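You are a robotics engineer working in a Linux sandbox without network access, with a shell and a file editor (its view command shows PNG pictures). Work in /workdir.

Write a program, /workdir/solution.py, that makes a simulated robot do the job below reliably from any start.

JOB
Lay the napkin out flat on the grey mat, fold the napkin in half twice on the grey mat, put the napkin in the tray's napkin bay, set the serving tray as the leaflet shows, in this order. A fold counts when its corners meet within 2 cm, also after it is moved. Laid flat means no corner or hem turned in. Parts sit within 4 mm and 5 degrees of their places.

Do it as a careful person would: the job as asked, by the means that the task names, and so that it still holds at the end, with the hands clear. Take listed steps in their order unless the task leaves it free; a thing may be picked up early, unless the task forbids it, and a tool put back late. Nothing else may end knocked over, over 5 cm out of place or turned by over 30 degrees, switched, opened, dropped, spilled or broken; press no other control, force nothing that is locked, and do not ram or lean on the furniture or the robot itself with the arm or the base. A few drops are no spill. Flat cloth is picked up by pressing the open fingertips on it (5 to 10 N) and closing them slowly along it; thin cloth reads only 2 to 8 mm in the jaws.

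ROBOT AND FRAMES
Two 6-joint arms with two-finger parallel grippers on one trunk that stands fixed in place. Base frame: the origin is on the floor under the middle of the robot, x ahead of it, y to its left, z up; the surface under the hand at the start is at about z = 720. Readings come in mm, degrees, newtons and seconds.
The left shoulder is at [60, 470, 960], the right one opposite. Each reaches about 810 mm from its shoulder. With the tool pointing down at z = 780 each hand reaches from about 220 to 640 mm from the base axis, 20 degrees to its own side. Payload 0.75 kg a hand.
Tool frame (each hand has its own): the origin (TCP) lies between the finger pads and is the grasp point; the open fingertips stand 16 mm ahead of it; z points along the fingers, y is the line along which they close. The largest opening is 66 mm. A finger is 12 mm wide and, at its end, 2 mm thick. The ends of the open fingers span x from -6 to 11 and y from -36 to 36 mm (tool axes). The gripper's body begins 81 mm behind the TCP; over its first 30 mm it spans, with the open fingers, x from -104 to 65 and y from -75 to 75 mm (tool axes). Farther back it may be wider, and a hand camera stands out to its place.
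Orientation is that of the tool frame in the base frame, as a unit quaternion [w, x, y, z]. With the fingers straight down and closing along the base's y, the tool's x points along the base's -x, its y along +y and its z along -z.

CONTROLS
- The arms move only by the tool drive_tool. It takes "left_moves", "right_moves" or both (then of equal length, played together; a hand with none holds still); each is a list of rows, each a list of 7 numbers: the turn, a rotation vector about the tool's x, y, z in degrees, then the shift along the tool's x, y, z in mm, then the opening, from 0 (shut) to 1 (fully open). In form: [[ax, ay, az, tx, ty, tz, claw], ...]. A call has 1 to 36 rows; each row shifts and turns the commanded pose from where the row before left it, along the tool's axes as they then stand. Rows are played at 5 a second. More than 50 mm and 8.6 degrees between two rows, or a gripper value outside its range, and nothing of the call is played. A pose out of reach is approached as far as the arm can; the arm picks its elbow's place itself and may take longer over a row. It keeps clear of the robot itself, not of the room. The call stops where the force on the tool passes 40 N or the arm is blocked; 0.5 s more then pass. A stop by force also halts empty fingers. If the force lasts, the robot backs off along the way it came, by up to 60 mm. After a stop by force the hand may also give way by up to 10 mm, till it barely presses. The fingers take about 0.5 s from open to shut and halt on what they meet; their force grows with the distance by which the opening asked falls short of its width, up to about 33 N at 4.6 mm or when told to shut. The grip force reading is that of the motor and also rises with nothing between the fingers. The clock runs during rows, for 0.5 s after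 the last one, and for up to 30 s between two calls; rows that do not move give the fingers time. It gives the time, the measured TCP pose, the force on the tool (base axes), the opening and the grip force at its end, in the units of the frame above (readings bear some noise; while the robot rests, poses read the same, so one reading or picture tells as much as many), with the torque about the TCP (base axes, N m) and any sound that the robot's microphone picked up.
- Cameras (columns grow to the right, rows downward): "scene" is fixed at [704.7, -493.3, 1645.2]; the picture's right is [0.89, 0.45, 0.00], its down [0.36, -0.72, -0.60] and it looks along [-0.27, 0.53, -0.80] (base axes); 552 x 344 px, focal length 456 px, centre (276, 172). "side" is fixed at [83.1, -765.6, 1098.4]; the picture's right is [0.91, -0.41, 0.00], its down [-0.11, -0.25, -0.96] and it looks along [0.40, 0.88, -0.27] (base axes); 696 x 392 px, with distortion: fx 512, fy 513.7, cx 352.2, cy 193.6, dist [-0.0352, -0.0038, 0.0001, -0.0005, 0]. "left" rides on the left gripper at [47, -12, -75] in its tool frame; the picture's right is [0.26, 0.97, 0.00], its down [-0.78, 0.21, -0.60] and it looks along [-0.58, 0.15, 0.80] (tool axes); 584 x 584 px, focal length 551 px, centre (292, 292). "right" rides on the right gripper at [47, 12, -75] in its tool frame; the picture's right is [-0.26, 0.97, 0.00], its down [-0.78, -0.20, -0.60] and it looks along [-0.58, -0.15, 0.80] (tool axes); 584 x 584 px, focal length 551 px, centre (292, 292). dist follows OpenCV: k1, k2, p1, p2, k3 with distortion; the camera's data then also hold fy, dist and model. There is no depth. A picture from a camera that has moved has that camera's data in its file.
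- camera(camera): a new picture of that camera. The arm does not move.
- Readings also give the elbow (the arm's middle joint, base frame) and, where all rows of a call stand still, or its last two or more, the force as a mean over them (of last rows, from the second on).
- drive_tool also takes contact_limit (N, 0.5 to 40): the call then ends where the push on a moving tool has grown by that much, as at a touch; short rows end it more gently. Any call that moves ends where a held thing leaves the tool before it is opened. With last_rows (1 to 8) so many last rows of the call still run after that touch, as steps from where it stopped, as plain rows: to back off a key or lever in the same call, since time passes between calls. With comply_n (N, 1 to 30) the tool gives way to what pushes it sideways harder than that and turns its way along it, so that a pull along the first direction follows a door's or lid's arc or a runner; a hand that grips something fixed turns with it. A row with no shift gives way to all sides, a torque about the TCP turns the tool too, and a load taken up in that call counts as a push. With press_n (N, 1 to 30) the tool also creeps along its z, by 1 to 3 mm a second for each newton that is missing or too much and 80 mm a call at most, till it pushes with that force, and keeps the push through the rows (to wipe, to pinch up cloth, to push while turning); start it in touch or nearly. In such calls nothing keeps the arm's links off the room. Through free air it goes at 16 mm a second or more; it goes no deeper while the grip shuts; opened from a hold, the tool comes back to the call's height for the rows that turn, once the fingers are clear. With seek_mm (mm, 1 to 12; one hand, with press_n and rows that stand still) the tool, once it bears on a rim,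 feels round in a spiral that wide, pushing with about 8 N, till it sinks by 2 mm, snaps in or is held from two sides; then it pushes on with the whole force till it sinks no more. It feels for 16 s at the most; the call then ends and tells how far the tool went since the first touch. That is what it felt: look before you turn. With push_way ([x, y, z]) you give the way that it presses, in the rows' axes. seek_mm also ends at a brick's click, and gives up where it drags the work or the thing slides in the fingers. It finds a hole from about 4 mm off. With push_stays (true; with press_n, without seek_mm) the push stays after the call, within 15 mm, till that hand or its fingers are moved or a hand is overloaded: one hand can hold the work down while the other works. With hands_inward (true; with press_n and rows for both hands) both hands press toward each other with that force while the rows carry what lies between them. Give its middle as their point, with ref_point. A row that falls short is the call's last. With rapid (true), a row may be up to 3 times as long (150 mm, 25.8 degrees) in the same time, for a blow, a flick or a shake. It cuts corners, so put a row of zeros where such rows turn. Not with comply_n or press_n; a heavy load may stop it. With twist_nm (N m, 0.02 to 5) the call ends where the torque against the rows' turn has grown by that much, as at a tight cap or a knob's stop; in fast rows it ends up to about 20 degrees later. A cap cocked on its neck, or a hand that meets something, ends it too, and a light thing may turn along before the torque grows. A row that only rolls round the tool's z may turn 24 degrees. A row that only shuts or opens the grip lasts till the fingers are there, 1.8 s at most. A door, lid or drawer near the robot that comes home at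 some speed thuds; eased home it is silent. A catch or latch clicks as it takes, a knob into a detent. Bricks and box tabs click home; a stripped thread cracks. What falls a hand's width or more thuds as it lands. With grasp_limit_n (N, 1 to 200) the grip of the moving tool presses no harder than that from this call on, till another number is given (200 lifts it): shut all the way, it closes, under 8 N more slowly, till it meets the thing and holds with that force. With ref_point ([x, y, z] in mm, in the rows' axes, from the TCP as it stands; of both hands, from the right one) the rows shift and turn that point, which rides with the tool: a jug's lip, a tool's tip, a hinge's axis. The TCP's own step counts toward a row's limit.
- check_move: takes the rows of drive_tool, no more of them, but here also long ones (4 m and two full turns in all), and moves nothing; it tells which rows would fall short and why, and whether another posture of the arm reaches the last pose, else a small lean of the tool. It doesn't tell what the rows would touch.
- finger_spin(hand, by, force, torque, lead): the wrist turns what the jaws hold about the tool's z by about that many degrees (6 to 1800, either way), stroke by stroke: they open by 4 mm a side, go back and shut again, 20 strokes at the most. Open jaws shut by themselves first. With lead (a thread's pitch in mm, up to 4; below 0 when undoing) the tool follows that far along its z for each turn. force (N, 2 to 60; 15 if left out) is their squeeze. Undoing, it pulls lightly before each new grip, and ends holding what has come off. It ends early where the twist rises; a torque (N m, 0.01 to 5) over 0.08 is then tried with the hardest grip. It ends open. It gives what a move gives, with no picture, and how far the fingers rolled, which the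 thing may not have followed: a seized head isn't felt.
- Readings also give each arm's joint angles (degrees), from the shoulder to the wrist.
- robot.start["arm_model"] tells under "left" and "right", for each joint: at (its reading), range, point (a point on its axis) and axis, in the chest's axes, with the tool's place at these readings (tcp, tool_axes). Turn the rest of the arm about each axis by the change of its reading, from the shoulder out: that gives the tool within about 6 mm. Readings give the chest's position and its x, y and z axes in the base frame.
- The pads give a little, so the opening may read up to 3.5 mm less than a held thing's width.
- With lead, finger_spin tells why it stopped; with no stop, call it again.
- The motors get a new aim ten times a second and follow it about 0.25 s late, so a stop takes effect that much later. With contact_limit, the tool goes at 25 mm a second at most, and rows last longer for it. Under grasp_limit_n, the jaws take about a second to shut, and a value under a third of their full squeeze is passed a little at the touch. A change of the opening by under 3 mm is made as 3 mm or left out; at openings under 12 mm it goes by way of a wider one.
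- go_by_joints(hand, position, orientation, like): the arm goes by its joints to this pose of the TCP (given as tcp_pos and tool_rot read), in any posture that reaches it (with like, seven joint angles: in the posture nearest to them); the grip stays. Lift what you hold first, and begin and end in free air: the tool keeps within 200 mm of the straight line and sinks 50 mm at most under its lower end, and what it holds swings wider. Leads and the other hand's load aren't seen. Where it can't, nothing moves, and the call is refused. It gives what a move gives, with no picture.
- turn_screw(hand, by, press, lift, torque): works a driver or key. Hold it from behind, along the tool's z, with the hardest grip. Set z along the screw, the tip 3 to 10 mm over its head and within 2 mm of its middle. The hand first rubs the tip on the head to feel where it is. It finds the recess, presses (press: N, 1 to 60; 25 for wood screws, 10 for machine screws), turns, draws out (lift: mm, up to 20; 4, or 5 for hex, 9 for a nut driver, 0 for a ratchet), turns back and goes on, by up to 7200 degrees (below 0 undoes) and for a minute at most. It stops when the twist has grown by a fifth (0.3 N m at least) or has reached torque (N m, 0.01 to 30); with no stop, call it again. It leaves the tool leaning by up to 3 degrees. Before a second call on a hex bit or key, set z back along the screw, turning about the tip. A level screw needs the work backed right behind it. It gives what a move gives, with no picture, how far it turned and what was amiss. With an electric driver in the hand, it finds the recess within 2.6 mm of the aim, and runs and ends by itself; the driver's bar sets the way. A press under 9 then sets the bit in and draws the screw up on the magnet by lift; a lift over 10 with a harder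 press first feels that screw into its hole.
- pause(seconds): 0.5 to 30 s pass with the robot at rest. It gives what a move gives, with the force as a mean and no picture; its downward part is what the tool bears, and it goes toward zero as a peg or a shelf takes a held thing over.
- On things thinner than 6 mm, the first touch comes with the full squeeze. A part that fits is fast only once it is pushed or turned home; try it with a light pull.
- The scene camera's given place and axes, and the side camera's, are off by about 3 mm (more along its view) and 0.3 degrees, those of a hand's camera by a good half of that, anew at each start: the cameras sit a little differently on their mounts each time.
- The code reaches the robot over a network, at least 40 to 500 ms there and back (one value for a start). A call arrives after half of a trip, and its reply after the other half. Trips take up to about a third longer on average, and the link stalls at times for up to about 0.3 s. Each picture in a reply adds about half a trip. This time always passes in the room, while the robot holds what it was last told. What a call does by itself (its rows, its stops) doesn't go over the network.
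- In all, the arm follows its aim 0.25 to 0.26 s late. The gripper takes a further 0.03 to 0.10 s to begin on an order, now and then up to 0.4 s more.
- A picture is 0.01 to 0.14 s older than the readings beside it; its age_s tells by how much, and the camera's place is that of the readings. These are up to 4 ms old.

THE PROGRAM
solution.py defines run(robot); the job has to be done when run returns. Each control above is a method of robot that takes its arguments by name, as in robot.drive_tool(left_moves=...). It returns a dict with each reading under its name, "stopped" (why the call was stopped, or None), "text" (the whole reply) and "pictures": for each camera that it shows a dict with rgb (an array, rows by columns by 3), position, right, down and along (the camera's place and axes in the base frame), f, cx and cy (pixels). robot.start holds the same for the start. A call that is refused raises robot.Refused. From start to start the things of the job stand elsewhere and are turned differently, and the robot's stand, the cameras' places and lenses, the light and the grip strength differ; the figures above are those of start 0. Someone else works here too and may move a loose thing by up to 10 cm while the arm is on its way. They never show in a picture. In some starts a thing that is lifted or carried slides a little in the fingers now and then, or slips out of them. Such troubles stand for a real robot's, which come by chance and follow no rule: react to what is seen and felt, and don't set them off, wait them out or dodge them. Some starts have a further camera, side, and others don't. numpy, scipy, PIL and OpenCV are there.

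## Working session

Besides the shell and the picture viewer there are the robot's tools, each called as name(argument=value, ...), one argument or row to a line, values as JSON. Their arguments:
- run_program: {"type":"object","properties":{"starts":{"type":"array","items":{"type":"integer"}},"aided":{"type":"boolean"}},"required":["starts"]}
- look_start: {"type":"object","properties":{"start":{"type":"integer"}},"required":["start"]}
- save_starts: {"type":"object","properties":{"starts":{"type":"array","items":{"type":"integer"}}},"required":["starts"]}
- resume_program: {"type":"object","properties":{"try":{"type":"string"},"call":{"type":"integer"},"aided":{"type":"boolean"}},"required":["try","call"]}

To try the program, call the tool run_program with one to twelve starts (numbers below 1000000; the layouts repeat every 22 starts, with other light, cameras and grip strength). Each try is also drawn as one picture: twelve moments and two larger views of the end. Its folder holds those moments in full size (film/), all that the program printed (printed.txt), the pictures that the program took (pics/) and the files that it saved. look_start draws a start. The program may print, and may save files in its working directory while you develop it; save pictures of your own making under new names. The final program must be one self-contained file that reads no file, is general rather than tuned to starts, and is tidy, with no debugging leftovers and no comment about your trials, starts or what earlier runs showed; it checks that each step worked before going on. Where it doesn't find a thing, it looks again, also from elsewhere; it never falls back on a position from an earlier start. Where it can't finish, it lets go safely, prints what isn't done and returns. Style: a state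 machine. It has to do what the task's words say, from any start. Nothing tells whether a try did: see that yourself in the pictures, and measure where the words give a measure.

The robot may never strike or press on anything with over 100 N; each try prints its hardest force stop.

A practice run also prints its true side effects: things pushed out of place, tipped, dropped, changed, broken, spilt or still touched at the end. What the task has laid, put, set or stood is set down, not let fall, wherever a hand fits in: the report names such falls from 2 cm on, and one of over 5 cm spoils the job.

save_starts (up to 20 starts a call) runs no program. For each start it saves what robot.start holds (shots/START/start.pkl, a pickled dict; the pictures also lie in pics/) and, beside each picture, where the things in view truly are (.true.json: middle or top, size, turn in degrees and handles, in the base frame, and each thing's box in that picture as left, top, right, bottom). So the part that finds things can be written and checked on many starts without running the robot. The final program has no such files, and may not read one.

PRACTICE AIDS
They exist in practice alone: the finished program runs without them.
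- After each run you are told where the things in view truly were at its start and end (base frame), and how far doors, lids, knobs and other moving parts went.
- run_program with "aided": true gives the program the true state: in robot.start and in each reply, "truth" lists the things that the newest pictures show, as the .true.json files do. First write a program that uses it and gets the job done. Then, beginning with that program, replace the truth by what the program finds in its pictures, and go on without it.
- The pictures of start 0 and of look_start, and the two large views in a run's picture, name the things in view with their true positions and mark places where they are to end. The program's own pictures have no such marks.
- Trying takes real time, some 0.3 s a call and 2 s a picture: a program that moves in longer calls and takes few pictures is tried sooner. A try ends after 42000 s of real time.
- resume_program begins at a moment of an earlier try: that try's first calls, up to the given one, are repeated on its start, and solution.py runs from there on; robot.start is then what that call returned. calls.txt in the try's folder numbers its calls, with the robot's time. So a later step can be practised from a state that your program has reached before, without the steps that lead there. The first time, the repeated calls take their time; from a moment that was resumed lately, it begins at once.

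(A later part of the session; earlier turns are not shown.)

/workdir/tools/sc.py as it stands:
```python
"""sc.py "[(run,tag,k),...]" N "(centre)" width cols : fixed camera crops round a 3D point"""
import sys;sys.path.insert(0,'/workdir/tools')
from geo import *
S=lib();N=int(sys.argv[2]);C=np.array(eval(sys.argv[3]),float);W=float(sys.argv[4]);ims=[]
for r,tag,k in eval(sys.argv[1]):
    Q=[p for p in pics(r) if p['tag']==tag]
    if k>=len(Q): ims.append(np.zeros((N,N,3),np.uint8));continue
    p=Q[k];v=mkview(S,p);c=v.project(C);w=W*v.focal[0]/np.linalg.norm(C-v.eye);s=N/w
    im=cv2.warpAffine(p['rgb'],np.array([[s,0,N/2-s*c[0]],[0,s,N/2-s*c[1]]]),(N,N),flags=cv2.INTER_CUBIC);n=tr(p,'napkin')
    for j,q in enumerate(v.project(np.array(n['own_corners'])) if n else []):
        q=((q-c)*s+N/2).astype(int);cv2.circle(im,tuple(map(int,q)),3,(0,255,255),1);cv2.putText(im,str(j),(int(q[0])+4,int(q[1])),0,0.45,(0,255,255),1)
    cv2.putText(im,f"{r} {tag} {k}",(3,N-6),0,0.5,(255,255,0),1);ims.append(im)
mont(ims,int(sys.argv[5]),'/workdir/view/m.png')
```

```bash
cd /workdir && cat src/f_cloth.py
```

```text
# ------------------------------------------------------ handling the napkin

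CLOTH = TABLE + 1       # where the fingertips meet flat cloth
STRIP_YAW = 72.0        # from the first fold to the open edge, for the second fold


class NapkinSteps:
    """The states that take the napkin from a heap to the tray's bay. Each returns the next one."""

    def look_down(self, spot, height=500.0, level=CLOTH, beyond=-np.inf, wide=False):
        """See the lying napkin from above: all of it that lies to the left of beyond."""
        arm, spot, views = self.left, at(spot, TABLE), []
        spots = [spot + heading(arm.azimuth(spot) + side) * 100 for side in (-90, 90)] if wide else [spot]
        while len(views) < len(spots):
            self.body.go(arm, arm.overlooking(spots[len(views)], height), speed=230)
            _D.tag = 'down'  #D
            views.append(self.body.view(arm))
            if len(views) == len(spots):
                napkin = Lying(views, level)
                hidden = napkin.hidden[napkin.hidden[:, 1] > beyond]
                if len(hidden) > 4 and len(views) < 6:
                    spots.append(at(hidden[np.argmax(norm(hidden[:, None] - spots).min(1))], TABLE))
        self.napkin_place = napkin.frame.middle
        nap('   seen', False); log('   views', len(views), 'share', round(napkin.share, 2), 'size', napkin.frame.size, 'yaw', round(napkin.frame.yaw, 1), 'at', napkin.frame.middle[:2])  #D
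        return napkin

    def look_round(self, arm, grip, level, distance):
        """See the lower end of the hanging napkin from three sides."""
        target = at(grip, level)
        stops = {angle: arm.sighting(target - heading(arm.azimuth(target) + angle) * distance, target)
                 for angle in range(-80, 81, 5)}
        stops = {angle: stop for angle, stop in stops.items() if stop and (90 if level > 1000 else 240) < stop[0][0] < 560}
        if not stops:
            raise Trouble("the hanging napkin cannot be looked at")
        least, most = min(stops) + 40, max(stops) - 40
        middle = np.clip(0, least, most) if least < most else (least + most) / 2
        views = []
        for angle in (middle - 40, middle, middle + 40):
            self.body.go(arm, stops[min(stops, key=lambda other: abs(other - angle))], speed=240)
            _D.tag = 'round!'  #D
            views.append(self.body.view(arm))
        hanging = Hanging(views, grip)
        nap('   hang', False); log('   grip', grip, 'tip', hanging.tip, hanging.sure)  #D
        return hanging

    def rest(self, arm):
        return arm.aim((260, 300 * arm.side, 1050), 30, opening=JAW)

    def lift_napkin(self):
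        """Pinch the napkin where it sticks out farthest, which is at a corner or near one."""
        body, left = self.body, self.left
        body.go(self.right, self.rest(self.right), speed=230)
        napkin = self.look_down(self.napkin_place, 420, BAY_FLOOR + 3)
        spots, middle = napkin.points[napkin.depth(napkin.points) > 16], napkin.points.mean(0)
        awkward = ((self.bay.margin(spots) < 32) & (self.tray.margin(spots) > -40) | (spots[:, 0] < 250)
                   | (norm((spots - left.shoulder)[:, :2]) > 660) | (norm(spots - self.missed) < 40))
        scores = (norm(spots - middle) if self.wanted is None else -norm(spots - self.wanted)) - 1000 * awkward
        spot = spots[scores.argmax()]
        if napkin.share > 0.6:
            # Held a little beside a corner, the napkin hangs with its side corners apart.
            spot = spots[np.argmax(scores - 1000 * (norm(spots - spot) < O('beside', 25)))]
        floor = BAY_FLOOR if self.bay.margin(spot) > 0 else TRAY_TOP if self.tray.margin(spot) > 0 else TABLE
        spot = self.missed = at(spot, floor + 1)
        body.pinch(left, spot, left.standing(spot, left.handy(spot, bearing(spot - middle))), 40, within=5)
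        self.missed, self.wanted = np.zeros(3), None
        body.go(left, left.aim(at(spot, TABLE + 120), 15), left.aim(at(middle, TABLE + 450), 60))
        self.napkin_place = np.array([360.0, 100.0, TABLE])
        return "take_hem"

    def hands(self):
        """The hand that holds the napkin, and the other one."""
        for arm in self.body.arms:
            if arm.holds:
                return arm, self.body.other(arm)
        raise Trouble("the napkin slipped from the hand")

    def pass_tip(self):
        """Let the napkin hang from one hand, and take its lowest tip, a corner, with the other."""
        body = self.body
        holder, taker = self.hands()
        side = holder.side
        high = np.array([320.0, 130.0 * side, 1400.0 if holder is self.left else 1560.0])
        body.move({holder: [holder.aim(high, 80)], taker: [self.rest(taker)]})
        hanging = self.look_round(taker, holder.place, 1100, 340)
        if not (1050 < hanging.tip[2] < 1150 and hanging.sure):
            body.go(holder, holder.aim(at(high, min(1570, high[2] + 1100 - hanging.tip[2])), 80))
            hanging = self.look_round(taker, holder.place, 1110, 340)
        spot = hanging.tip + np.clip(hanging.section(15)[0] - hanging.tip, -8, 15) * [0.7, 0.7, 1]
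        half = hanging.section(27)[1]
        R = min((taker.nearest_attitude(spot - 25 * UP, 155, roll) for roll in (0, -30, 30, -55, 55)),
                key=lambda axes: max(abs(axes[:, 1] @ half), 12))
        log('   half', half, 'across', round(abs(R[:, 1] @ half)))  #D
        self.close_on(taker, spot - R[:, 2] * 3, R, R[:, 2] * 60 + 10 * UP)
        length, low, high = holder.place[2] - taker.place[2], taker.place, np.array([340.0, 40.0 * side, 1410.0])
        body.move({holder: [holder.aim(low + length * np.array([0, 0.65 * side, 0.4]), 60),
                            holder.aim(high + length * np.array([0, 0.6 * side, -0.55]), 50)],
                   taker: [taker.aim(low + [0, -20 * side, 40], 110), taker.aim(high, 90)]})
        body.grip(holder, JAW)
        body.go(holder, holder.aim(holder.place + [-30, 100 * side, -60], 50))
        return "take_hem"

    def close_on(self, arm, grip, R, way):
        """Come along a way to hanging cloth and close on it."""
        lean, roll, side = arm.stance(grip, R)
        before = (grip - way, R if arm.reaches(grip - way, R) else arm.nearest_attitude(grip - way, lean, roll, side), JAW)
        self.body.go(arm, before)
        _D.tag = 'near!'; self.body.view(arm)  #D
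        self.body.go(arm, (grip - unit(way) * 6, R, JAW), speed=120)
        self.body.settle(arm, grip, within=3)
        _D.tag = 'at!'; self.body.view(arm)  #D
        self.body.grip(arm, 0, 2)
        show(arm, '   closed')  #D
        if not arm.holds:
            self.body.go(arm, before)
            raise Trouble("the fingers missed the hanging napkin")

    def take_hem(self):
        """With one corner in the left hand, take a hem close to the opposite corner, where it hangs singly."""
        left, right = self.left, self.right
        if self.hands()[0] is right:
            return "pass_tip"
        self.body.go(left, left.aim((340, 40, 1460), 90))
        try:
            hanging = self.look_round(right, left.place, 980, 290)
        except Trouble:
            return "pass_tip"
        if left.place[2] - hanging.tip[2] < 1.17 * NAPKIN:
            return "pass_tip"
        middle, half = hanging.section(48)
        options = []
        for hem in (middle + half, middle - half):
            for off in range(-40, 41, 10):
                for lean in (115, 100, 85, 70):
                    yaw = bearing(middle - hem) + off
                    R = facing(yaw, lean)
                    grip = hanging.tip + (hem - hanging.tip) * O('hem_r', 0.5) + R[:, 2] * 4
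                    if right.reaches(grip, R) and right.reaches(grip - R[:, 2] * 70, R):
                        awkward = max(0, abs(wrap(yaw - right.azimuth(grip) - 10)) - 30)
                        options.append((abs(off) + 0.5 * (115 - lean) + 0.6 * awkward, grip, R))
        if not options:
            raise Trouble("no hem of the hanging napkin is within reach")
        _, grip, R = min(options, key=lambda option: option[0])
        log('   section', middle, half, 'grip', grip, 'yaw', round(bearing(R[:, 2])))  #D
        self.close_on(right, grip, R, R[:, 2] * 70)
        return "lay_double"

    def lay_double(self):
        """Lay the napkin down doubled on a slant, which leaves a neighbour of the right hand's corner bare."""
        body, left, right = self.body, self.left, self.right
        chord = min(norm(left.place - right.place), 456)
        radius = 765 + np.clip(0.75 * (self.mat.middle[1] - 520), -120, 0)
        low = np.array([330.0, 20.0, 1020.0])
        lefts = [left.aim(low + (chord - 15) * unit([0.1, 0.4, 0.9]), 80),
                 left.aim(low + [0, 40, 10] + (chord - 15) * unit([0.2, 0.9, 0.5]), 50, -50)]
        rights = [right.rolled(low, 130, -80), right.rolled(low + [0, 40, 10], 110, -90)]
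        for azimuth, height, slack in ((72, 315, 0), (68.5, 265, 0), (61, 140, 0), (57, 45, 36)):
            way = heading(azimuth)
            lefts.append(left.aim(at(right.shoulder + way * (radius + chord - slack), TABLE + height), 0, azimuth - 180))
            rights.append(right.rolled(at(right.shoulder + way * radius, TABLE + max(height, 180)), 70, -90))
        body.go_both(lefts[:3], rights[:3], speed=170)
        body.wait(0.5)
        nap('hung')  #D
        body.go_both(lefts[3:], rights[3:], speed=130)
        if not left.holds or not right.holds:
            raise Trouble("the napkin slipped from a hand")
        self.bare_side = bearing(left.tips - right.tips) + 118
        body.grip(left, JAW, 2)
        body.go(left, left.aim(left.place + [0, 30, 120]))
        return "take_neighbour"

    def take_neighbour(self):
        body, left, right = self.body, self.left, self.right
        napkin = self.look_down(right.tips + heading(self.bare_side - 63) * 240, 400, beyond=np.inf)
        corner, hems, cut = napkin.corner(self.bare_side)
        held, free = sorted(hems, key=lambda hem: -hem @ unit(right.tips - corner))
        log('   corner', corner, 'cut', round(cut), 'apart', round(norm(corner - right.tips)), 'held', round(bearing(held)), round(bearing(right.tips - corner)))  #D
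        spot = corner + free * 33 + held * 14
        if (cut > 26.5 or not 0.55 < norm(corner - right.tips) / NAPKIN < 1.1 or self.tray.margin(spot) > -32
                or held @ unit(at(right.tips - corner, 0)) < 0.9):
            self.wanted = corner + heading(self.bare_side - 30) * 150
            raise Trouble("no neighbouring corner lies bare")
        try:
            body.pinch(left, spot, left.standing(spot, bearing(held)), 40, within=4)
        except Trouble:
            spot = spot + free * 8 + held * 6
            body.pinch(left, spot, left.standing(spot, bearing(held)), 50, within=4)
        body.go(left, left.aim(left.place + 80 * UP + 20 * held, 0, bearing(held)), speed=120)
        return "lay_flat"

    def lay_flat(self):
        """Hold the napkin up by two neighbouring corners and draw it down toward the robot."""
        body, left, right = self.body, self.left, self.right
        far = right.within_reach(min(620, self.mat.middle[0] + 130), 768) + 390 * UP
        near = right.within_reach(300, 690) + 80 * UP
        back = unit(at(far - near, 0))
        across = np.cross(UP, back)

        def pair(p, lean, roll, drop=0.0):
            return left.aim(p + across * 342 - drop * UP, 0, bearing(-across)), right.rolled(p, lean, roll)

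        high = pair(far + 10 * UP, 70, -165)
        body.go_both([left.aim((520, 450, 1080), 0, -100), high[0]], [right.rolled((500, 120, 1100), 70, -130), high[1]], speed=170)
        body.wait(1.5)
        nap('curtain')  #D
        body.go_both(*zip(pair(far - back * 30 - 8 * UP, 70, -165), pair(far - back * 190 - 165 * UP, 60, -160),
                          pair(near, 45, O('roll_e', -150), 25)), speed=150)
        nap('laid')  #D
        if not left.holds or not right.holds:
            raise Trouble("the napkin slipped from a hand")
        body.grip(right, 30, 2)
        body.go(right, (right.place - right.pose[1][:, 2] * 90, right.pose[1], None))
        body.smooth_out(left, back * 14)
        body.go(right, self.rest(right), speed=230)
        self.napkin_place = near + (back + across) * NAPKIN / 2
        return "spread"

    def clear_edge(self):
        """From this y on, the mat is clear of the tray."""
        return max(self.mat.corners[:, 1].min(), self.tray.corners[:, 1].max() + 10)

    def clearance(self, outline):
        """How far an outline keeps inside the mat and off the tray."""
        return np.minimum(self.mat.margin(outline), -self.tray.margin(outline)).min(-1)

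    def pull(self, napkin, way, turned=0.0):
        """Slide the lying napkin that way by its leading edge; taken off its middle line, it turns as it trails."""
        way, middle = at(way, 0), napkin.points.mean(0)
        spots = napkin.points[napkin.depth(napkin.points) > 30]
        far = np.maximum(*[norm((spots + end - self.left.shoulder)[:, :2]) for end in (0, way)])
        spots = spots[(self.tray.margin(spots) < -45) & (far < 640)]
        if not len(spots):
            raise Trouble("the napkin cannot be slid from where it lies")
        lead = heading(bearing(way) - turned)
        spot = spots[np.argmax((spots - middle) @ lead - 2 * norm(np.cross(spots - middle, lead)))]
        swing = (1 - np.exp(-norm(way) / 300)) * wrap(bearing(way) - bearing(spot - middle))
        goal = middle + way + turn(0, 0, swing) @ (spot - middle)
        log('   pull', spot, goal - spot, 'swing', round(swing))  #D
        self.body.slide(self.left, spot, goal, self.left.azimuth((spot + goal) / 2))
        self.napkin_place = napkin.frame.middle + way

    def centre_on_mat(self, napkin, size):
        """Slide the napkin, which should have that size, clear onto the mat and about square to it."""
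        frame = napkin.frame
        outline = Frame((0, 0), 0.6 * frame.yaw, size).outline * [1, 1, 0]
        middles = np.array([self.mat.place(x, y) for x in range(-140, 100, 6) for y in range(-140, 140, 6)])
        middles = middles[middles[:, 0] + outline[:, 0].min() > 235]
        scores = np.minimum(self.clearance(middles[:, None] + outline), 28) - middles[:, :2] @ [0.06, 0.03]
        self.pull(napkin, middles[scores.argmax()] - frame.middle, np.clip(-1.3 * frame.yaw, -25, 25))

    def spread(self):
        """Slide the napkin onto the mat, and away from any corner that lies tucked under."""
        tugs = 0
        for _ in range(10):
            napkin = self.look_down(self.napkin_place, wide=True)
            if napkin.share < 0.7:
                raise Trouble("the napkin does not lie open")
            if self.clearance(napkin.outline) < 6:
                self.centre_on_mat(napkin, (NAPKIN, NAPKIN))
                continue
            corners = napkin.corners()
            lacks = NAPKIN - norm(corners - np.roll(corners, 1, 0))
            cuts = np.array([napkin.corner(napkin.frame.yaw + angle)[2] for angle in (-135, -45, 45, 135)])
            log('   sides', NAPKIN - lacks, 'cuts', np.round(cuts))  #D
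            if napkin.share > 0.94 and cuts.max() < 14 and lacks.max() < 12:
                self.flat = napkin
                return "hand_over_hem"
            tugs += 1
            if tugs > 3:
                break
            worst = corners[np.argmax(cuts + np.maximum(lacks, np.roll(lacks, -1)).clip(0))]
            self.pull(napkin, unit(napkin.frame.middle - worst) * 80)
        raise Trouble("the napkin does not lie flat")

    def hand_over(self, edge, crease, height, radius, lean):
        """Pinch the napkin at the middle of an edge and give it, doubled, to the right hand."""
        body, left, right = self.body, self.left, self.right
        yaw, spot = bearing(crease), edge + crease * 14
        body.pinch(left, spot, left.standing(spot, yaw - 180, 15), 40)
        nap('pinched')  #D
        meeting = next(p for p in edge - np.outer(range(-10, 500, 2), crease) if norm((p - right.shoulder)[:2]) < radius)
        raised, R = at(meeting, TABLE + height), left.pose[1]
        grip, level, _ = right.pointing(raised - 22 * UP, yaw, lean)
        body.go_both([left.poised(at(spot, TABLE + height / 2), R), left.poised(at(spot, TABLE + height), R),
                      left.poised(raised, facing(yaw - 180, 35))],
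                     [(grip - level[:, 2] * gap, level, JAW) for gap in (170, 140, 100)], speed=110)
        body.settle(left, raised - left.pose[1][:, 2] * TIP, tries=1)
        nap('offered')  #D
        self.close_on(right, left.tips - 20 * UP - level[:, 2] * 3, level, level[:, 2] * 85)
        self.crease = crease

    def draw_down(self, span):
        """Lift the napkin by the line between the hands and draw it down taut, so that the halves lie on each other."""
        body, left, right = self.body, self.left, self.right
        far, near = right.within_reach(575, 762), right.within_reach(338, 712)
        way = unit(near - far)
        crease = np.cross(way, UP)
        R = turn(0, 0, wrap(bearing(crease) - bearing(left.pose[1][:, 1]) + 90, 180)) @ left.pose[1]

        def pair(share, height):
            grip = at(far + (near - far) * share, TABLE + max(height + 12, 78))
            spot = at(grip + crease * np.sqrt(span ** 2 - (grip[2] + 10 - TABLE - height) ** 2), TABLE + height)
            return left.poised(spot, R), right.pointing(grip, bearing(crease), 72)

        level = right.place + unit(at(left.tips - right.tips, 0)) * span
        body.go(left, left.poised(level, left.pose[1]), speed=130)
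        body.go_both([left.poised(at(level, TABLE + 205), left.pose[1]), pair(0.0, 205)[0]],
                     [right.pointing(at(right.place, TABLE + 217), bearing(self.crease), 72), pair(0.0, 205)[1]], speed=130)
        body.wait(1.0)
        nap('hang')  #D
        body.go_both(*zip(*[pair(*key) for key in O('lay', ((0.05, 172), (0.25, 148), (0.55, 118), (0.8, 70), (1.0, 14)))]), speed=O('speed1', 100))
        nap('laid')  #D
        if not left.holds or not right.holds:
            raise Trouble("the napkin slipped from a hand")
        body.grip(right, 30, 2)
        body.go(right, (right.place - right.pose[1][:, 2] * 70 + 30 * UP, right.pose[1], None), speed=150)
        body.go(right, self.rest(right), speed=230)
        body.let_go(left, way * 15)
        self.napkin_place, self.napkin_yaw = near + crease * (span + 36) / 2 - way * NAPKIN / 4, bearing(-way)

    def hand_over_hem(self):
        left, corners = self.left, self.flat.corners()
        hem = corners[:2].mean(0)
        self.hand_over(hem, unit(corners[2:].mean(0) - hem), 215, 766, 76)
        self.body.grip(left, 40, 2)
        self.body.go(left, (left.place + self.crease * 40 + 60 * UP, None, JAW))
        return "fold_first"

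    def fold_first(self):
        """Pinch the middle of the left hem too, and fold the napkin along the line between the hands."""
        left, right = self.left, self.right
        napkin = self.look_down(right.tips + self.crease * 250, beyond=right.tips[1] + 220)
        far, near = (napkin.corner(bearing(self.crease) + angle)[0] for angle in (-40, 40))
        along, spot = unit(far - near), (far + near) / 2
        crease = np.cross(UP, along)
        log('   corners', far, near, round(norm(far - near)))  #D
        if abs(norm(far - near) - NAPKIN) > 80:
            raise Trouble("the left hem does not lie open")
        hem = napkin.outline[np.abs((napkin.outline - spot) @ along) < 18]
        spot = spot + crease * (np.percentile((hem - spot) @ crease, 85) - 16)
        self.body.pinch(left, spot, left.standing(spot, bearing(crease)), 40)
        nap('pinched')  #D
        self.draw_down(NAPKIN - 36)
        return "settle_strip"

    def look_at_folded(self, size):
        """See the folded napkin, whose frame has its x axis pointing away from the last fold, and check its size."""
        napkin = self.look_down(self.napkin_place, 480, wide=size[1] > 300)
        frame = napkin.align(self.napkin_yaw)
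        self.napkin_yaw = frame.yaw
        if np.abs(frame.size - size).max() > 40:
            raise Trouble("the fold is not straight")
        return napkin

    def settle_strip(self):
        """Slide the folded strip wholly onto the mat."""
        for _ in range(3):
            napkin = self.look_at_folded((NAPKIN / 2, NAPKIN))
            if self.clearance(napkin.outline) > 6:
                nap('strip', False)  #D
                return "turn_strip"
            self.centre_on_mat(napkin, napkin.frame.size + [80, 0])
        raise Trouble("the folded strip does not lie on the mat")

    def swing(self, frame, angle, goal):
        """Turn the folded napkin by drawing one end round: that end which brings it nearest to the goal."""
        options = []
        for side in range(4):
            out, reach = heading(frame.yaw + 90 * side), frame.size[side % 2] / 2 - 34
            spot, lever = frame.middle + out * reach, reach + frame.size @ frame.size / 12 / reach
            for ahead in (0.3, 0.6, 1.0) if frame.size[side % 2] > 0.8 * frame.size.max() else ():
                pivot = spot - lever * (out - np.sign(angle) * ahead * np.cross(UP, out))
                end, middle = (pivot + turn(0, 0, angle) @ (p - pivot) for p in (spot, frame.middle))
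                outline = Frame(middle, frame.yaw + angle, frame.size).outline
                worst = min(self.clearance(outline), 10) + sum(min(p[0] - 270, 640 - norm((p - self.left.shoulder)[:2]), 0) for p in (spot, end))
                options.append((norm(middle - goal) - 6 * worst - 30 * ahead, spot, end, middle))
        _, spot, end, self.napkin_place = min(options, key=lambda option: option[0])
        log('   swing', round(angle), spot, end, 'to', self.napkin_place)  #D
        self.body.slide(self.left, spot, end, self.left.azimuth((spot + end) / 2), angle)
        self.napkin_yaw = frame.yaw + angle

    def strip_place(self, yaw):
        """Where the strip should lie with that yaw, so that its fold can be handed to the right hand."""
        outline = Frame((0, 0), yaw, (NAPKIN / 2, NAPKIN)).outline * [1, 1, 0]
        options = [(max(25 + self.tray.margin(meeting + heading(yaw) * 120), 0) * 4 + way + 0.1 * x, meeting + heading(yaw) * (way + NAPKIN / 4))
                   for x in range(350, 500, 10) for meeting in [self.right.within_reach(x, 730)] for way in range(10, 300, 10)]
        return min(options, key=lambda option: option[0] - 20 * min(self.clearance(option[1] + outline) - 14, 0))[1]

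    def turn_strip(self):
        """Turn the strip on the mat until its fold faces the right arm."""
        for _ in range(7):
            napkin = self.look_at_folded((NAPKIN / 2, NAPKIN))
            frame = napkin.frame
            lack = wrap(STRIP_YAW - frame.yaw)
            goal = self.strip_place(frame.yaw if abs(lack) < 12 else STRIP_YAW)
            log('   lack', round(lack), 'goal', goal)  #D
            if abs(lack) > 12:
                self.swing(frame, lack / np.ceil(abs(lack) / 55), goal)
            elif np.any(np.abs(frame.own(goal)) > (70, 35)) or self.clearance(napkin.outline) < -5:
                self.pull(napkin, goal - frame.middle)
            else:
                self.strip = napkin
                return "hand_over_fold"
        raise Trouble("the strip cannot be turned")

    def hand_over_fold(self):
        corners = self.strip.corners()
        self.hand_over((corners[0] + corners[3]) / 2, heading(self.strip.frame.yaw), O('hand_h2', 76), 730, 60)
        return "fold_second"

    def fold_second(self):
        """Run the left fingers along the ridge that has risen across the strip, and fold the strip along it."""
        body, left, right, crease = self.body, self.left, self.right, self.crease
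        top, R = left.tips, left.pose[1]
        spot = at(right.place + crease * O('run2', 124), TABLE + O('z2', 7))
        body.grip(left, O('gap2', 20), 2)
        body.go(left, left.poised((top + spot) / 2 - 6 * UP, R), left.poised(spot, R), speed=70)
        body.settle(left, spot - left.pose[1][:, 2] * TIP, within=2.5, tries=2)
        nap('traced')  #D
        body.grip(left, 0, 4)
        show(left, '   pinch'); log('   pinch w', left.width, 'F', left.tips, right.place); nap('ridge')  #D
        if not left.holds:
            raise Trouble("the fingers lost the ridge")
        self.draw_down(norm(left.tips - right.place) - O('slack2', 3))
        return "check_square"

    def check_square(self):
        napkin = self.square = self.look_at_folded((NAPKIN / 2, NAPKIN / 2))
        nap('square', False)  #D
        return None
```

```bash
cd /workdir && cat src/h_job.py src/z_dev.py dev/main.py dev/x.py plan.json mk.sh; wc -l src/*.py
```

```text
# ------------------------------------------------------------------ the job

# For each pair of survey pictures and each hand: place, lean and yaw.
SURVEY = [(((300, 330, 1080), -10, -30), ((230, -280, 1050), -5, 10)),
          (((250, 170, 1060), 0, 10), ((330, -330, 1020), -15, 60)),
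          (((430, 330, 980), -15, -95), ((260, -170, 940), 5, -20)),
          (((330, 110, 940), 15, -40), ((470, -330, 960), 0, 110)),
          (((300, 420, 1150), -15, -5), ((300, -40, 1030), 5, 20)),
          (((480, 380, 1200), -25, 100), ((380, -60, 930), 25, 70)),
          (((400, 30, 960), 20, 0), ((300, -400, 1000), 0, 30)),
          (((480, 120, 1000), 10, -130), ((380, -330, 900), 15, 40))]

# Where the job goes on after a trouble in each state.
FALLBACK = dict(survey="survey", lift_napkin="lift_napkin", pass_tip="take_hem", take_hem="take_hem",
                lay_double="take_hem", take_neighbour="lift_napkin", lay_flat="take_hem", spread="lift_napkin",
                hand_over_hem="spread", fold_first="spread", settle_strip="lift_napkin", turn_strip="lift_napkin",
                hand_over_fold="turn_strip", fold_second="lift_napkin", check_square="lift_napkin", stow="check_square")


class Job(NapkinSteps):
    """The state machine."""

    def __init__(self, body):
        self.body, self.left, self.right = body, body.left, body.right
        self.tray = self.mat = self.napkin_place = None
        self.napkin_yaw = 0.0
        self.troubles, self.fallback = 0, "survey"
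        self.missed, self.wanted = np.zeros(3), None

    @property
    def bay(self):
        return Frame(self.tray.place(-40, 0), self.tray.yaw, (232, 250))

    def survey(self):
        """Look at the table from many sides, calibrate the arms by it and find the tray and the mat."""
        body, views = self.body, []
        for left, right in SURVEY:
            body.go_both([self.left.aim(*left, JAW)], [self.right.aim(*right, JAW)], speed=240)
            views += [body.view(arm) for arm in body.arms]
        miss, rays = calibrate(body.arms, views)
        if miss > 0.6 or min(rays) < 100:
            raise Trouble("the hands' pictures do not fit together")
        self.tray, self.mat = find_tray(views), find_mat(views)
        self.napkin_place = Lying(views, TABLE + 25).frame.middle
        return "lift_napkin"

    def free_hands(self, keeper=None):
        """Set down what the hands hold, but for the keeper, and raise them."""
        body = self.body
        for arm in body.arms:
            if arm is keeper:
                continue
            if arm.holds and not keeper:
                out = at(arm.place - arm.shoulder, 0)
                spot = arm.shoulder + unit(out) * min(norm(out), 730)
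                if arm.place[2] > TABLE + 250:
                    spot = arm.within_reach(420, 700 if arm is self.right else 400)
                body.go(arm, (at(spot, min(arm.place[2], TABLE + 110)), None, None), speed=130)
            body.grip(arm, JAW, 2)
            body.go(arm, arm.aim(at(arm.place + [0, 60 * arm.side, 0], max(arm.place[2], TABLE + 200)), 40))

    def recover(self):
        """Make ready for the state that follows a trouble."""
        holder = next((arm for arm in self.body.arms if arm.holds), None)
        if self.fallback == "take_hem" and holder:
            self.free_hands(holder)
            self.body.go(holder, holder.aim(at(holder.place, max(holder.place[2], TABLE + 300)), 70))
            return self.fallback
        self.free_hands()
        return "lift_napkin" if self.fallback == "take_hem" else self.fallback

    def run(self, state="survey"):
        while state and self.troubles <= O('troubles', 2):
            _D.state = state; _D.tag = ''; save_state(self, state); log(f'== {state} t={_D.now} real={time.time() - _D.t0:.0f}')  #D
            if state == O('until', None) and _D.calls > _D.begun: return  #D
            try:
                state = getattr(self, state)()
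            except Trouble as trouble:
                print(f"{state}: {trouble}")
                log('!!', state, trouble)  #D
                self.troubles += 1
                self.fallback, state = FALLBACK.get(state, self.fallback), "recover"


# ==== development only ====
import pickle, time, os, io, json, traceback
np.set_printoptions(suppress=True, precision=1, linewidth=220)
class _D: n = 0; truth = {}; t0 = time.time(); now = 0; last = None; tag = ''; calls = 0; variant = 0; opt = {}; state = ''
class _Spy:
    def __init__(s, robot):
        s._r = robot; s.start = robot.start; s.Refused = robot.Refused; _D.last = robot.start; _D.t0 = time.time()
        for t in robot.start.get('truth') or []: _D.truth[t['name']] = t
    def __getattr__(s, name):
        f = getattr(s._r, name)
        def call(**kw):
            if time.time() - _D.t0 > O('real', 2400): raise SystemError('out of real time')
            _D.calls += 1; r = f(**kw)
            for t in r.get('truth') or []: _D.truth[t['name']] = t
            if 'time' in r: _D.now = r['time']; _D.last = r
            open('text.txt','a').write(f'--- {_D.calls} {name} {[(k,len(v) if isinstance(v,list) else v) for k,v in kw.items()]}\n'+r.get('text','')+'\n')
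            for k in r:
                if 'out of reach' in k: log('   SHORT', k[:10], r[k])
            if r.get('stopped'): log('   STOP', name, r['stopped'][:110])
            if name == 'camera':
                p = dict(r['pictures'][kw['camera']])
                p.update(cam=kw['camera'], tag=_D.tag, state=_D.state, truth=r.get('truth'), calls=_D.calls, cal={a.name: (a.offsets, a.mount) for a in _D.body.arms},
                         read={k: v for k, v in _D.last.items() if k not in ('pictures', 'text', 'truth', 'arm_model')})
                pickle.dump(p, open(f'p{_D.n:03d}.pkl', 'wb')); _D.n += 1
            return r
        return call
def log(*a):
    with open('log.txt', 'a') as f: print(f'[{_D.calls}]', *a, file=f)
def dev_body(robot):
    if 'arm_model' not in robot.start: robot.start['arm_model'] = pickle.load(open('/workdir/shots/0/start.pkl', 'rb'))['arm_model']
    _D.body = Body(_Spy(robot)); return _D.body
def show(arm, tag=''):
    p = arm.place; lean, yaw, side = arm.stance(*arm.pose); yaw += arm.azimuth(p)
    log(tag, arm.name, p, f'lean {lean:.1f} side {side:.1f} yaw {yaw:.1f} w {arm.width}', 'F', arm.force)
def pic(b, cam, tag=''):
    _D.tag = tag; v = b.view(cam); _D.tag = ''; return v
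def corners(): return np.array(_D.truth['napkin']['own_corners'], float)
def gaps():
    c = corners(); return [int(norm(c[i] - c[j])) for i, j in ((0, 1), (1, 2), (2, 3), (3, 0), (0, 2), (1, 3))]
def nap(tag='', look=True):
    if not _D.truth: return
    if look: pic(_D.body, 'scene', tag)
    t = _D.truth.get('napkin')
    if t: log(tag, 'NAP', corners().astype(int).tolist(), 'open', t['lies_open'], 'top', t['top_z'], 'gaps', gaps())
def start_no(): return int(os.getcwd().split('start')[-1].split('_')[0])
class _P(pickle.Pickler):
    def persistent_id(s, o):
        if isinstance(o, Arm): return ('arm', o.name)
        if isinstance(o, Body): return ('body',)
        if globals().get(type(o).__name__) is type(o) and type(o).__module__ == Arm.__module__: return ('obj', type(o).__name__, o.__dict__)
class _U(pickle.Unpickler):
    def persistent_load(s, k):
        if k[0] == 'arm': return getattr(_D.body, k[1])
        if k[0] == 'body': return _D.body
        o = object.__new__(globals()[k[1]]); o.__dict__.update(k[2]); return o
def save_state(job, name):
    arms = [(a.offsets, a.mount, a.command, a.opening, a.lag) for a in _D.body.arms]
    _P(open(f's{_D.calls:04d}_{name}.pkl', 'wb')).dump((name, _D.calls, arms, {k: v for k, v in job.__dict__.items()}, _D.truth))
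def load_state(job, path):
    name, _D.calls, arms, d, truth = _U(open(path, 'rb')).load(); job.__dict__.update(d); _D.truth = {**truth, **_D.truth}
    for a, v in zip(_D.body.arms, arms): a.offsets, a.mount, a.command, a.opening, a.lag = v
    return name
def order():
    """options of this run; resumed runs take theirs in turn from the queue"""
    plan = json.load(open('/workdir/plan.json')); opt = dict(plan.get('all', {}))
    if _D.first['time'] > 1:
        for n, o in enumerate(plan['queue']):
            if o['start'] != start_no(): continue
            try: os.mkdir(f'/workdir/var/{n}'); opt.update(o); break
            except FileExistsError: pass
        else: raise SystemError('no order')
    return opt
def O(key, default): return _D.opt.get(key, default)
def order():
    """options of this run; resumed runs take theirs in turn from the queue"""
    plan = json.load(open('/workdir/plan.json')); opt = dict(plan.get('all', {}))
    if _D.first['time'] > 1:
        for n, o in enumerate(plan['queue']):
            if o['start'] != start_no(): continue
            try: os.mkdir(f'/workdir/var/{n}'); opt.update(o); break
            except FileExistsError: pass
        else: raise SystemError('no order')
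    return opt
def O(key, default): return _D.opt.get(key, default)
def run(robot):
    _D.first = dict(robot.start); _D.opt = order(); job = Job(dev_body(robot)); state = 'survey'
    if 'state' in _D.opt: state = load_state(job, _D.opt['state']); state = O('begin', state); job.troubles = 0
    _D.begun = _D.calls; log('options', _D.opt)
    try: job.run(state)
    except Exception: log(traceback.format_exc()); print(traceback.format_exc()[-600:])
    log(f'== end t={_D.now} real={time.time() - _D.t0:.0f}')
def _begin2(self):
    self.napkin_yaw = self.strip.frame.yaw
    return 'turn_strip'
Job.begin2 = _begin2
{"all": {"troubles": 0}, "queue": [{"start": 6, "state": "/workdir/runs/131_start6/s0255_hand_over_fold.pkl"}]}cd /workdir; F=""; for n in "$@"; do F="$F dev/$n.py"; done; cat src/[a-y]_*.py src/z_dev.py $F > solution.py; python3 -m py_compile solution.py
  561 src/a_core.py
   71 src/b_calib.py
   98 src/c_plan.py
  150 src/d_cloth_sight.py
  431 src/f_cloth.py
   84 src/h_job.py
   75 src/z_dev.py
 1470 total
```

```bash
cd /workdir && cat src/c_plan.py src/d_cloth_sight.py; ls var; cat tools/q.py tools/f2.sh tools/two.sh
```

```text
# ------------------------------------------------------ the table from above

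CELL = 2.0
PLAN_CORNER, PLAN_CELLS = np.array([130.0, -560.0]), (390, 740)
MAT_SIZE, TRAY_SIZE = np.array([540.0, 560.0]), np.array([330.0, 270.0])
TRAY_TOP, BAY_FLOOR = TABLE + 20, TABLE + 6


def plan(level):
    """A grid of points over the table: rows run along x, columns along y."""
    cells = np.moveaxis(np.indices(PLAN_CELLS), 0, -1)
    return np.dstack([PLAN_CORNER + cells * CELL, np.full(PLAN_CELLS, level)])


def mosaic(views, images, points):
    """What most of the views show at the points."""
    with warnings.catch_warnings(action="ignore"):
        return np.nanmedian([view.shows(image, points) for view, image in zip(views, images)], 0)


def disc(size):
    size = max(int(size), 1) | 1
    return cv2.getStructuringElement(cv2.MORPH_ELLIPSE, (size, size))


def balanced(view):
    """The picture, smoothed a little and rid of its colour cast."""
    rgb = cv2.GaussianBlur(view.rgb.astype(np.float32), (0, 0), 0.9)
    pixels = rgb[view.free() > 0][::7]
    pixels = pixels[(pixels.max(1) < 245) & (pixels.min(1) > 45) & (pixels.min(1) > 0.72 * pixels.max(1))]
    cast = np.median(pixels / pixels.mean(1, keepdims=True), 0) if len(pixels) > 500 else 1.0
    return rgb / np.float32(cast)


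class Frame:
    """A rectangle on the table."""

    def __init__(self, middle, yaw, size):
        self.middle, self.yaw, self.size = at(middle, TABLE), yaw, np.asarray(size)

    def place(self, x, y, z=TABLE):
        return at(self.middle + turn(0, 0, self.yaw) @ [x, y, 0], z)

    def own(self, points):
        return ((np.asarray(points) - self.middle) @ turn(0, 0, self.yaw))[..., :2]

    def margin(self, points):
        """How far the points lie inside the rectangle."""
        return (self.size / 2 - np.abs(self.own(points))).min(-1)

    @property
    def corners(self):
        return np.array([self.place(*(self.size / 2 * signs)) for signs in ([-1, -1], [1, -1], [1, 1], [-1, 1])])

    @property
    def outline(self):
        return np.linspace(self.corners, np.roll(self.corners, 1, 0), 12).reshape(-1, 3)

    @classmethod
    def found(cls, evidence, size, yaws):
        """The rectangle of that size whose border has the most evidence inside and the least outside."""
        known = np.isfinite(evidence)
        evidence = np.where(known, evidence, np.mean(evidence[known])).astype(np.float32)
        reach = int(norm(size) / 2 / CELL) + 8
        offsets = np.dstack([*np.indices((2 * reach + 1,) * 2) - reach, np.zeros((2 * reach + 1,) * 2)]) * CELL
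        fits = []
        for yaw in yaws:
            margin = cls(np.zeros(2), yaw, size).margin(offsets)
            ring = np.clip(margin / CELL, -1, 1) * (np.abs(margin) < 10)
            scores = cv2.filter2D(evidence, -1, (2 * ring / np.abs(ring).sum()).astype(np.float32))
            scores[:int(size.min() / 2 / CELL)] = 0
            cell = np.unravel_index(scores.argmax(), scores.shape)
            fits.append((scores[cell], cls(PLAN_CORNER + CELL * np.array(cell), yaw, size)))
        return max(fits, key=lambda fit: fit[0])


def brownness(rgb):
    r, g, b = np.moveaxis(rgb, -1, 0)
    return np.clip((r - b - 2 * np.maximum(np.abs(g - (0.35 * r + 0.65 * b)) - 0.15 * (r - b), 0)) / (r + g + b + 20) / 0.13, 0, 1)


def find_tray(views):
    evidence = mosaic(views, [brownness(balanced(view)) for view in views], plan(TRAY_TOP - 4))
    _, tray = Frame.found(evidence, TRAY_SIZE, np.arange(-42, 43, 3))
    score, tray = Frame.found(evidence, TRAY_SIZE, tray.yaw + np.arange(-2, 2.1, 0.5))
    if score < 0.3:
        raise Trouble("the tray is not seen")
    return tray


def find_mat(views):
    evidence = mosaic(views, [-np.log(balanced(view).mean(2) + 30) for view in views], plan(TABLE))
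    score, mat = Frame.found(evidence, MAT_SIZE, np.arange(-6, 7, 2))
    if score < 0.1:
        raise Trouble("the mat is not seen")
    return mat


# ------------------------------------------------------- seeing the napkin

NAPKIN = 372.0      # length of a hem
CHECK = NAPKIN / 12.5   # period of its pattern


def redness(rgb):
    r, g, b = np.moveaxis(rgb / (rgb.sum(-1, keepdims=True) + 40), -1, 0)
    return r - g - 1.6 * np.abs(g - b - 0.004) - np.maximum(g - b - 0.025, 0)


def checks(red):
    """The red checks of the napkin and the pink ones that adjoin them."""
    pink = cv2.morphologyEx((red > 0.028).astype(np.uint8), cv2.MORPH_OPEN, disc(3))
    strong = cv2.morphologyEx((red > 0.085).astype(np.uint8), cv2.MORPH_OPEN, disc(3))
    _, labels = cv2.connectedComponents(pink)
    return np.isin(labels, np.unique(labels[(strong > 0) & (pink > 0)])).astype(np.uint8)


def outline_in(view, distance):
    """Where a picture shows the napkin (1), something else (0) or nothing that can be told (-1)."""
    per_mm = view.focal[0] / distance
    mask = cv2.morphologyEx(checks(redness(balanced(view))), cv2.MORPH_CLOSE, disc(24 * per_mm))
    mask = cv2.dilate(mask, disc(6 * per_mm)).astype(np.int8)
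    mask[view.free() == 0] = -1
    return mask


def sample(image, pixels, outside):
    u = np.round(pixels).astype(int)
    inside = (u >= 0).all(-1) & (u < image.shape[1::-1]).all(-1)
    return np.where(inside, image[np.where(inside, u[..., 1], 0), np.where(inside, u[..., 0], 0)], outside)


class Hanging:
    """The lower end of the hanging napkin, carved out by its outlines in several views."""

    def __init__(self, views, grip):
        self.views = views
        self.masks = [outline_in(view, norm(view.eye[:2] - grip[:2])) for view in views]
        span = np.arange(-170, 171, 4.0)
        grid = np.stack(np.meshgrid(grip[0] + span, grip[1] + span, np.arange(max(grip[2] - 600, TABLE + 40), grip[2] - 80, 4.0),
                                    indexing="ij"), -1)
        votes = np.array([sample(mask, view.project(grid), -1) for view, mask in zip(views, self.masks)])
        labels, count = ndimage.label((votes != 0).all(0) & ((votes > 0).sum(0) >= 2), np.ones((3, 3, 3)))
        if not count:
            raise Trouble("the napkin is not seen hanging from the hand")
        sizes = np.bincount(labels.ravel())[1:]
        self.tip = self.lowest(grid[np.isin(labels, 1 + np.flatnonzero(sizes > 0.05 * sizes.max()))])
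        # Seen edge-on, the very tip is too thin to show, so one view may miss it.
        self.tip = self.lowest(grid[(norm(grid - self.tip) < 38) & ((votes > 0).sum(0) >= 2)])
        self.sure = all(sample(mask, view.project(self.tip - 12 * UP), -1) >= 0 for view, mask in zip(views, self.masks))

    @staticmethod
    def lowest(points):
        points = points[points[:, 2] < points[:, 2].min() + 3]
        return points[np.argmin(norm(points - np.median(points, 0)))] + UP

    def section(self, height):
        """The middle of the napkin that far above its tip, and the way from there to one of its hems."""
        middle = self.tip
        for level in np.linspace(0, height, int(height / 6) + 1)[1:]:
            middle = at(middle, self.tip[2] + level)
            acrosses, middles, halves = [], [], []
            steps = np.arange(-level * 1.5 - 15, level * 1.5 + 15)
            for view, mask in zip(self.views, self.masks):
                across = unit(np.cross(UP, middle - view.eye))
                runs, count = ndimage.label(sample(mask, view.project(middle + steps[:, None] * across), -1) > 0)
                if count:
                    run = steps[runs == runs[runs > 0][np.argmin(np.abs(steps[runs > 0]))]]
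                    acrosses.append(across[:2])
                    middles.append(run.mean())
                    halves.append(max(np.ptp(run) / 2 - 3, 0))
            if len(acrosses) < 2:
                raise Trouble("the napkin's tip is not seen clearly")
            middle = middle + at(np.linalg.lstsq(acrosses, middles, rcond=None)[0], 0)
        ways = np.array([heading(a) for a in range(0, 180, 3)])
        shares = np.abs(ways[:, :2] @ np.transpose(acrosses))
        lengths = np.minimum(shares @ halves / (shares ** 2).sum(1), 1.1 * height)
        best = np.argmin(norm(shares * lengths[:, None] - halves))
        return middle, ways[best] * lengths[best]


class Lying:
    """The outline and pattern of the napkin where it lies, from views above it."""

    def __init__(self, views, level=TABLE + 1):
        self.level, points = level, plan(level)
        images = [balanced(view) for view in views]
        self.red = mosaic(views, map(redness, images), points)
        pink, strong = (cv2.morphologyEx((self.red > least).astype(np.uint8), cv2.MORPH_OPEN, disc(3))
                        for least in (0.026, 0.085))
        pink &= cv2.dilate(strong, disc(44 / CELL))
        labels, _ = ndimage.label(cv2.morphologyEx(pink, cv2.MORPH_CLOSE, disc(34 / CELL)))
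        sizes = np.bincount(labels.ravel(), minlength=2)[1:] * CELL ** 2
        if sizes.max() < 0.04 * NAPKIN ** 2:
            raise Trouble("the napkin is not seen")
        self.mask = self.with_white_checks(labels == 1 + sizes.argmax(), mosaic(views, [rgb.min(-1) for rgb in images], points))
        self.share = self.mask.sum() * CELL ** 2 / NAPKIN ** 2
        self.points = points[self.mask]
        self.outline = points[self.mask & ~ndimage.binary_erosion(self.mask)]
        self.hidden = points[self.mask & ndimage.binary_dilation(np.isnan(self.red), iterations=3)]
        middle, size, yaw = cv2.minAreaRect(self.outline[:, :2].astype(np.float32))
        self.frame = Frame(middle, wrap(yaw, 90), np.array(size if abs(wrap(yaw, 180)) < 45 else size[::-1]) + CELL)

    @staticmethod
    def with_white_checks(mask, light):
        """Add the light patches on the border of the coloured checks, unless they reach far out as the table does."""
        gap = ndimage.distance_transform_edt(~mask) * CELL
        ring = (gap > 14) & (gap < 30) & np.isfinite(light)
        total, weight = (cv2.GaussianBlur(np.where(ring, layer, 0).astype(np.float32), (0, 0), 10 / CELL) for layer in (light, 1))
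        patches, _ = ndimage.label((gap > 0) & (light * weight > 1.3 * total))
        mask = mask | ~np.isin(patches, [0, *np.unique(patches[gap > 20])])
        labels, _ = ndimage.label(cv2.morphologyEx(mask.astype(np.uint8), cv2.MORPH_OPEN, disc(3)))
        return ndimage.binary_fill_holes(labels == 1 + np.bincount(labels.ravel())[1:].argmax())

    def depth(self, spots):
        """How far inside the outline the spots lie."""
        cells = np.moveaxis(np.asarray(spots)[..., :2] - PLAN_CORNER, -1, 0) / CELL
        return ndimage.map_coordinates(ndimage.distance_transform_edt(self.mask) * CELL, cells.reshape(2, -1), order=1)

    def stripes(self, spot, yaws, reach=36.0):
        """Strength and phase, as complex numbers, of the stripes that cross each yaw round a spot."""
        offsets, red = self.points - at(spot, self.level), np.nan_to_num(np.clip(self.red[self.mask], 0, 0.25))
        near = norm(offsets) < reach
        weights = np.cos(norm(offsets[near]) / reach * np.pi / 2)
        red = (red[near] - np.average(red[near], weights=weights)) * weights / weights.sum()
        return np.exp(-2j * np.pi / CHECK * np.array([heading(yaw) for yaw in yaws]) @ offsets[near].T) @ red

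    def corner(self, outward):
        """The corner that points about that way: its place, the ways of its hems and how much is cut off it."""
        point = self.outline[np.argmax(self.outline @ heading(outward))]
        near = self.points[norm(self.points - point) < 50]
        inward = bearing(near.mean(0) - point)
        yaws = inward - 45 + np.arange(-30.0, 31.0)
        strength = np.abs(self.stripes(near.mean(0), yaws)) + np.abs(self.stripes(near.mean(0), yaws + 90))
        hems = np.array([heading(yaws[strength.argmax()] + angle) for angle in (0, 90)])
        place = at((np.min(near @ hems.T, 0) - CELL / 2) @ hems, self.level)
        return place, hems, norm(self.outline - place).min()

    def corners(self):
        return np.array([self.corner(self.frame.yaw + angle)[0] for angle in (-135, -45, 45, 135)])

    def align(self, yaw):
        """Take the side that is nearest to that yaw for the frame's x axis."""
        quarters = round((yaw - self.frame.yaw) / 90)
        self.frame = Frame(self.frame.middle, self.frame.yaw + 90 * quarters, np.roll(self.frame.size, quarters))
        return self.frame
"""q.py BEGIN "[(run,start,state,k,{opts}),...]" {all} : write plan.json and list the resume calls"""
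import sys,glob,json,os,shutil
Q=[]
for r,s,st,k,*o in eval(sys.argv[2]):
    f=sorted(glob.glob(f'/workdir/runs/{r:03d}_start{s}/s[0-9]*_{st}.pkl'))[k]; Q.append(dict(start=s,state=f,**({'begin':sys.argv[1]} if sys.argv[1]!='-' else {}),**(o[0] if o else {})))
    print(f'{r:03d}_start{s}',int(os.path.basename(f)[1:5]))
json.dump(dict(all=eval(sys.argv[3]) if len(sys.argv)>3 else {'troubles':0},queue=Q),open('/workdir/plan.json','w')); shutil.rmtree('/workdir/var'); os.mkdir('/workdir/var')
# f2.sh runs... : options and corner gaps
for r in "$@"; do for d in /workdir/runs/${r}_*; do echo -n "$(basename $d) "; grep -h -E "options|gaps|pinch |!!|Error|STOP|SHORT" $d/log.txt | sed -E "s/^\[[0-9]+\] *//; s/options.*pkl',?//; s/NAP.*gaps//; s/pinch .* w ([0-9.]+) F.*/w \1/; s/['{}]//g; s/, /,/g" | grep -v '^seen' | tr '\n' '|'; echo; done; done
# two.sh RUN:start "tags" "(centre)" "[(state,k)..]" box : scene crops over top mosaics
cd /workdir; python3 tools/sc.py "[('$1',t.split(':')[0],int((t+':0').split(':')[1])) for t in '$2'.split()]" 280 "$3" 440 9; cp view/m.png view/a.png
python3 tools/st.py "[('$1',s,k) for s,k in $4]" 280 "$5" 9
python3 -c "
import cv2,numpy as np
a,b=[cv2.imread('/workdir/view/'+n+'.png') for n in 'am']
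n=len('$2'.split());m=len($4)
cv2.imwrite('/workdir/view/m.png',np.hstack([a[:,:280*n],b[:,:280*m]]))"
```

resume_program(
  try="131_start6",
  call=255,
  aided=true,
)

```text
start 6: the program ran to its end; ended at 540 s after 36 calls; force stops 0; side effects: none; picture: runs/132_start6/film.png
truly, at the start (base frame, mm): napkin middle [356.0, -28.0, 747.0], its own corners [[263.0, 68.0, 727.0], [301.0, -100.0, 727.0], [350.0, -38.0, 797.0], [444.0, 70.0, 727.0]], 21% lying open; grey mat top [518.0, 370.0, 720.0], turned -90.0 degrees; tray's napkin bay top [345.0, -21.0, 726.0], turned -89.0 degrees; serving tray middle [385.0, -20.0, 730.0], turned -89.0 degrees; oil cruet middle [603.0, -199.0, 767.0], turned 83.0 degrees; yellow stopper middle [549.0, -279.0, 733.0], turned 86.0 degrees; salt pot middle [442.0, -247.0, 743.0], turned -38.0 degrees; blue lid middle [480.0, -364.0, 732.0], turned -91.0 degrees; oregano pot middle [357.0, -249.0, 743.0], turned -5.0 degrees; green lid middle [341.0, -349.0, 732.0], turned -11.0 degrees; pepper pot middle [275.0, -221.0, 743.0], turned 3.0 degrees; black lid middle [250.0, -316.0, 732.0], turned 95.0 degrees; caper jar middle [443.0, -525.0, 753.0], turned -90.0 degrees; olive oil tin middle [312.0, -525.0, 740.0], turned 0.0 degrees; sea salt box middle [533.0, -520.0, 740.0], turned -86.0 degrees; shipping label middle [593.0, -645.0, 795.0], turned -90.0 degrees
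truly, at the end (base frame, mm): napkin middle [380.0, 229.0, 729.0], its own corners [[490.0, 248.0, 721.0], [497.0, 284.0, 721.0], [508.0, 264.0, 721.0], [487.0, 227.0, 721.0]], 25% lying open; grey mat top [518.0, 370.0, 720.0], turned -90.0 degrees; tray's napkin bay top [345.0, -21.0, 726.0], turned -89.0 degrees; serving tray middle [385.0, -20.0, 730.0], turned -89.0 degrees; oil cruet middle [603.0, -199.0, 767.0], turned 83.0 degrees; yellow stopper middle [549.0, -279.0, 733.0], turned 86.0 degrees; salt pot middle [442.0, -247.0, 743.0], turned -38.0 degrees; blue lid middle [480.0, -364.0, 732.0], turned -91.0 degrees; oregano pot middle [357.0, -249.0, 743.0], turned -5.0 degrees; green lid middle [341.0, -349.0, 732.0], turned -11.0 degrees; pepper pot middle [275.0, -221.0, 743.0], turned 3.0 degrees; black lid middle [250.0, -316.0, 732.0], turned 95.0 degrees; olive oil tin middle [312.0, -525.0, 740.0], turned 0.0 degrees; caper jar middle [443.0, -525.0, 753.0], turned -90.0 degrees
```

```bash
cd /workdir && sh tools/f2.sh 132; cat runs/132_start6/log.txt | cut -c1-220; sh tools/two.sh 132:6 "offered traced ridge hang laid" "(480,260,780)" "[('check_square',0)]" "(200,760,40,600)"
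```

```text
132_start6 |w 6.8|pinched  [363,13,369,7,375,357]|offered  [275,13,282,7,288,268]|traced  [272,13,277,8,284,265]|STOP drive_tool stopped in row 2 (left hand): the held thing left the tool; the commanded pose is now the measured one|w 9.7|pinch w 9.7 F [487.7 267.6 728.6] [440.8 150.9 773.6]|ridge  [261,22,272,8,279,254]|hang  [19,17,27,14,14,32]|laid  [37,23,42,21,24,58]|square  [36,22,42,21,24,57]|
[255] options {'troubles': 0, 'start': 6, 'state': '/workdir/runs/131_start6/s0255_hand_over_fold.pkl'}
[255] == hand_over_fold t=0 real=0
[261]    pinch [458.3 186.9 725.4] tips [ 0.9 -1.4 -0.3] w 6.8 F [-3.9  1.7  8.3]
[262] pinched NAP [[325, 398, 721], [669, 280, 721], [678, 270, 721], [332, 399, 721]] open 0.48 top 737.0 gaps [363, 13, 369, 7, 375, 357]
[265] offered NAP [[352, 353, 721], [614, 269, 721], [626, 262, 721], [359, 354, 721]] open 0.38 top 797.0 gaps [275, 13, 282, 7, 288, 268]
[271]    closed right [440.7 150.7 773.9] lean 58.5 side 11.9 yaw 69.8 w 2.9 F [-3.4 -4.8  4.9]
[271] == fold_second t=503.7 real=142
[276] traced NAP [[349, 339, 721], [612, 266, 721], [621, 256, 721], [357, 340, 721]] open 0.35 top 801.0 gaps [272, 13, 277, 8, 284, 265]
[277]    STOP drive_tool stopped in row 2 (left hand): the held thing left the tool; the commanded pose is now the measured one
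[277]    pinch left [490.6 275.9 742. ] lean 2.9 side -33.1 yaw -110.5 w 9.7 F [ 7.5 -1.6  8.6]
[277]    pinch w 9.7 F [487.7 267.6 728.6] [440.8 150.9 773.6]
[278] ridge NAP [[350, 340, 721], [604, 276, 721], [618, 259, 721], [358, 341, 721]] open 0.34 top 801.0 gaps [261, 22, 272, 8, 279, 254]
[282] hang NAP [[611, 243, 782], [625, 244, 796], [625, 246, 779], [600, 235, 777]] open 0.09 top 963.0 gaps [19, 17, 27, 14, 14, 32]
[284] laid NAP [[490, 248, 721], [495, 285, 721], [507, 265, 721], [487, 227, 721]] open 0.19 top 826.0 gaps [37, 23, 42, 21, 24, 58]
[289] == check_square t=536.2 real=377
[291]    seen NAP [[490, 248, 721], [497, 284, 721], [508, 264, 721], [487, 227, 721]] open 0.25 top 767.0 gaps [36, 22, 42, 21, 24, 57]
[291]    views 1 share 0.26 size [201.2 200.6] yaw -25.7 at [400.8 226.9]
[291] square NAP [[490, 248, 721], [497, 284, 721], [508, 264, 721], [487, 227, 721]] open 0.25 top 767.0 gaps [36, 22, 42, 21, 24, 57]
[291] == end t=539.7 real=380
```

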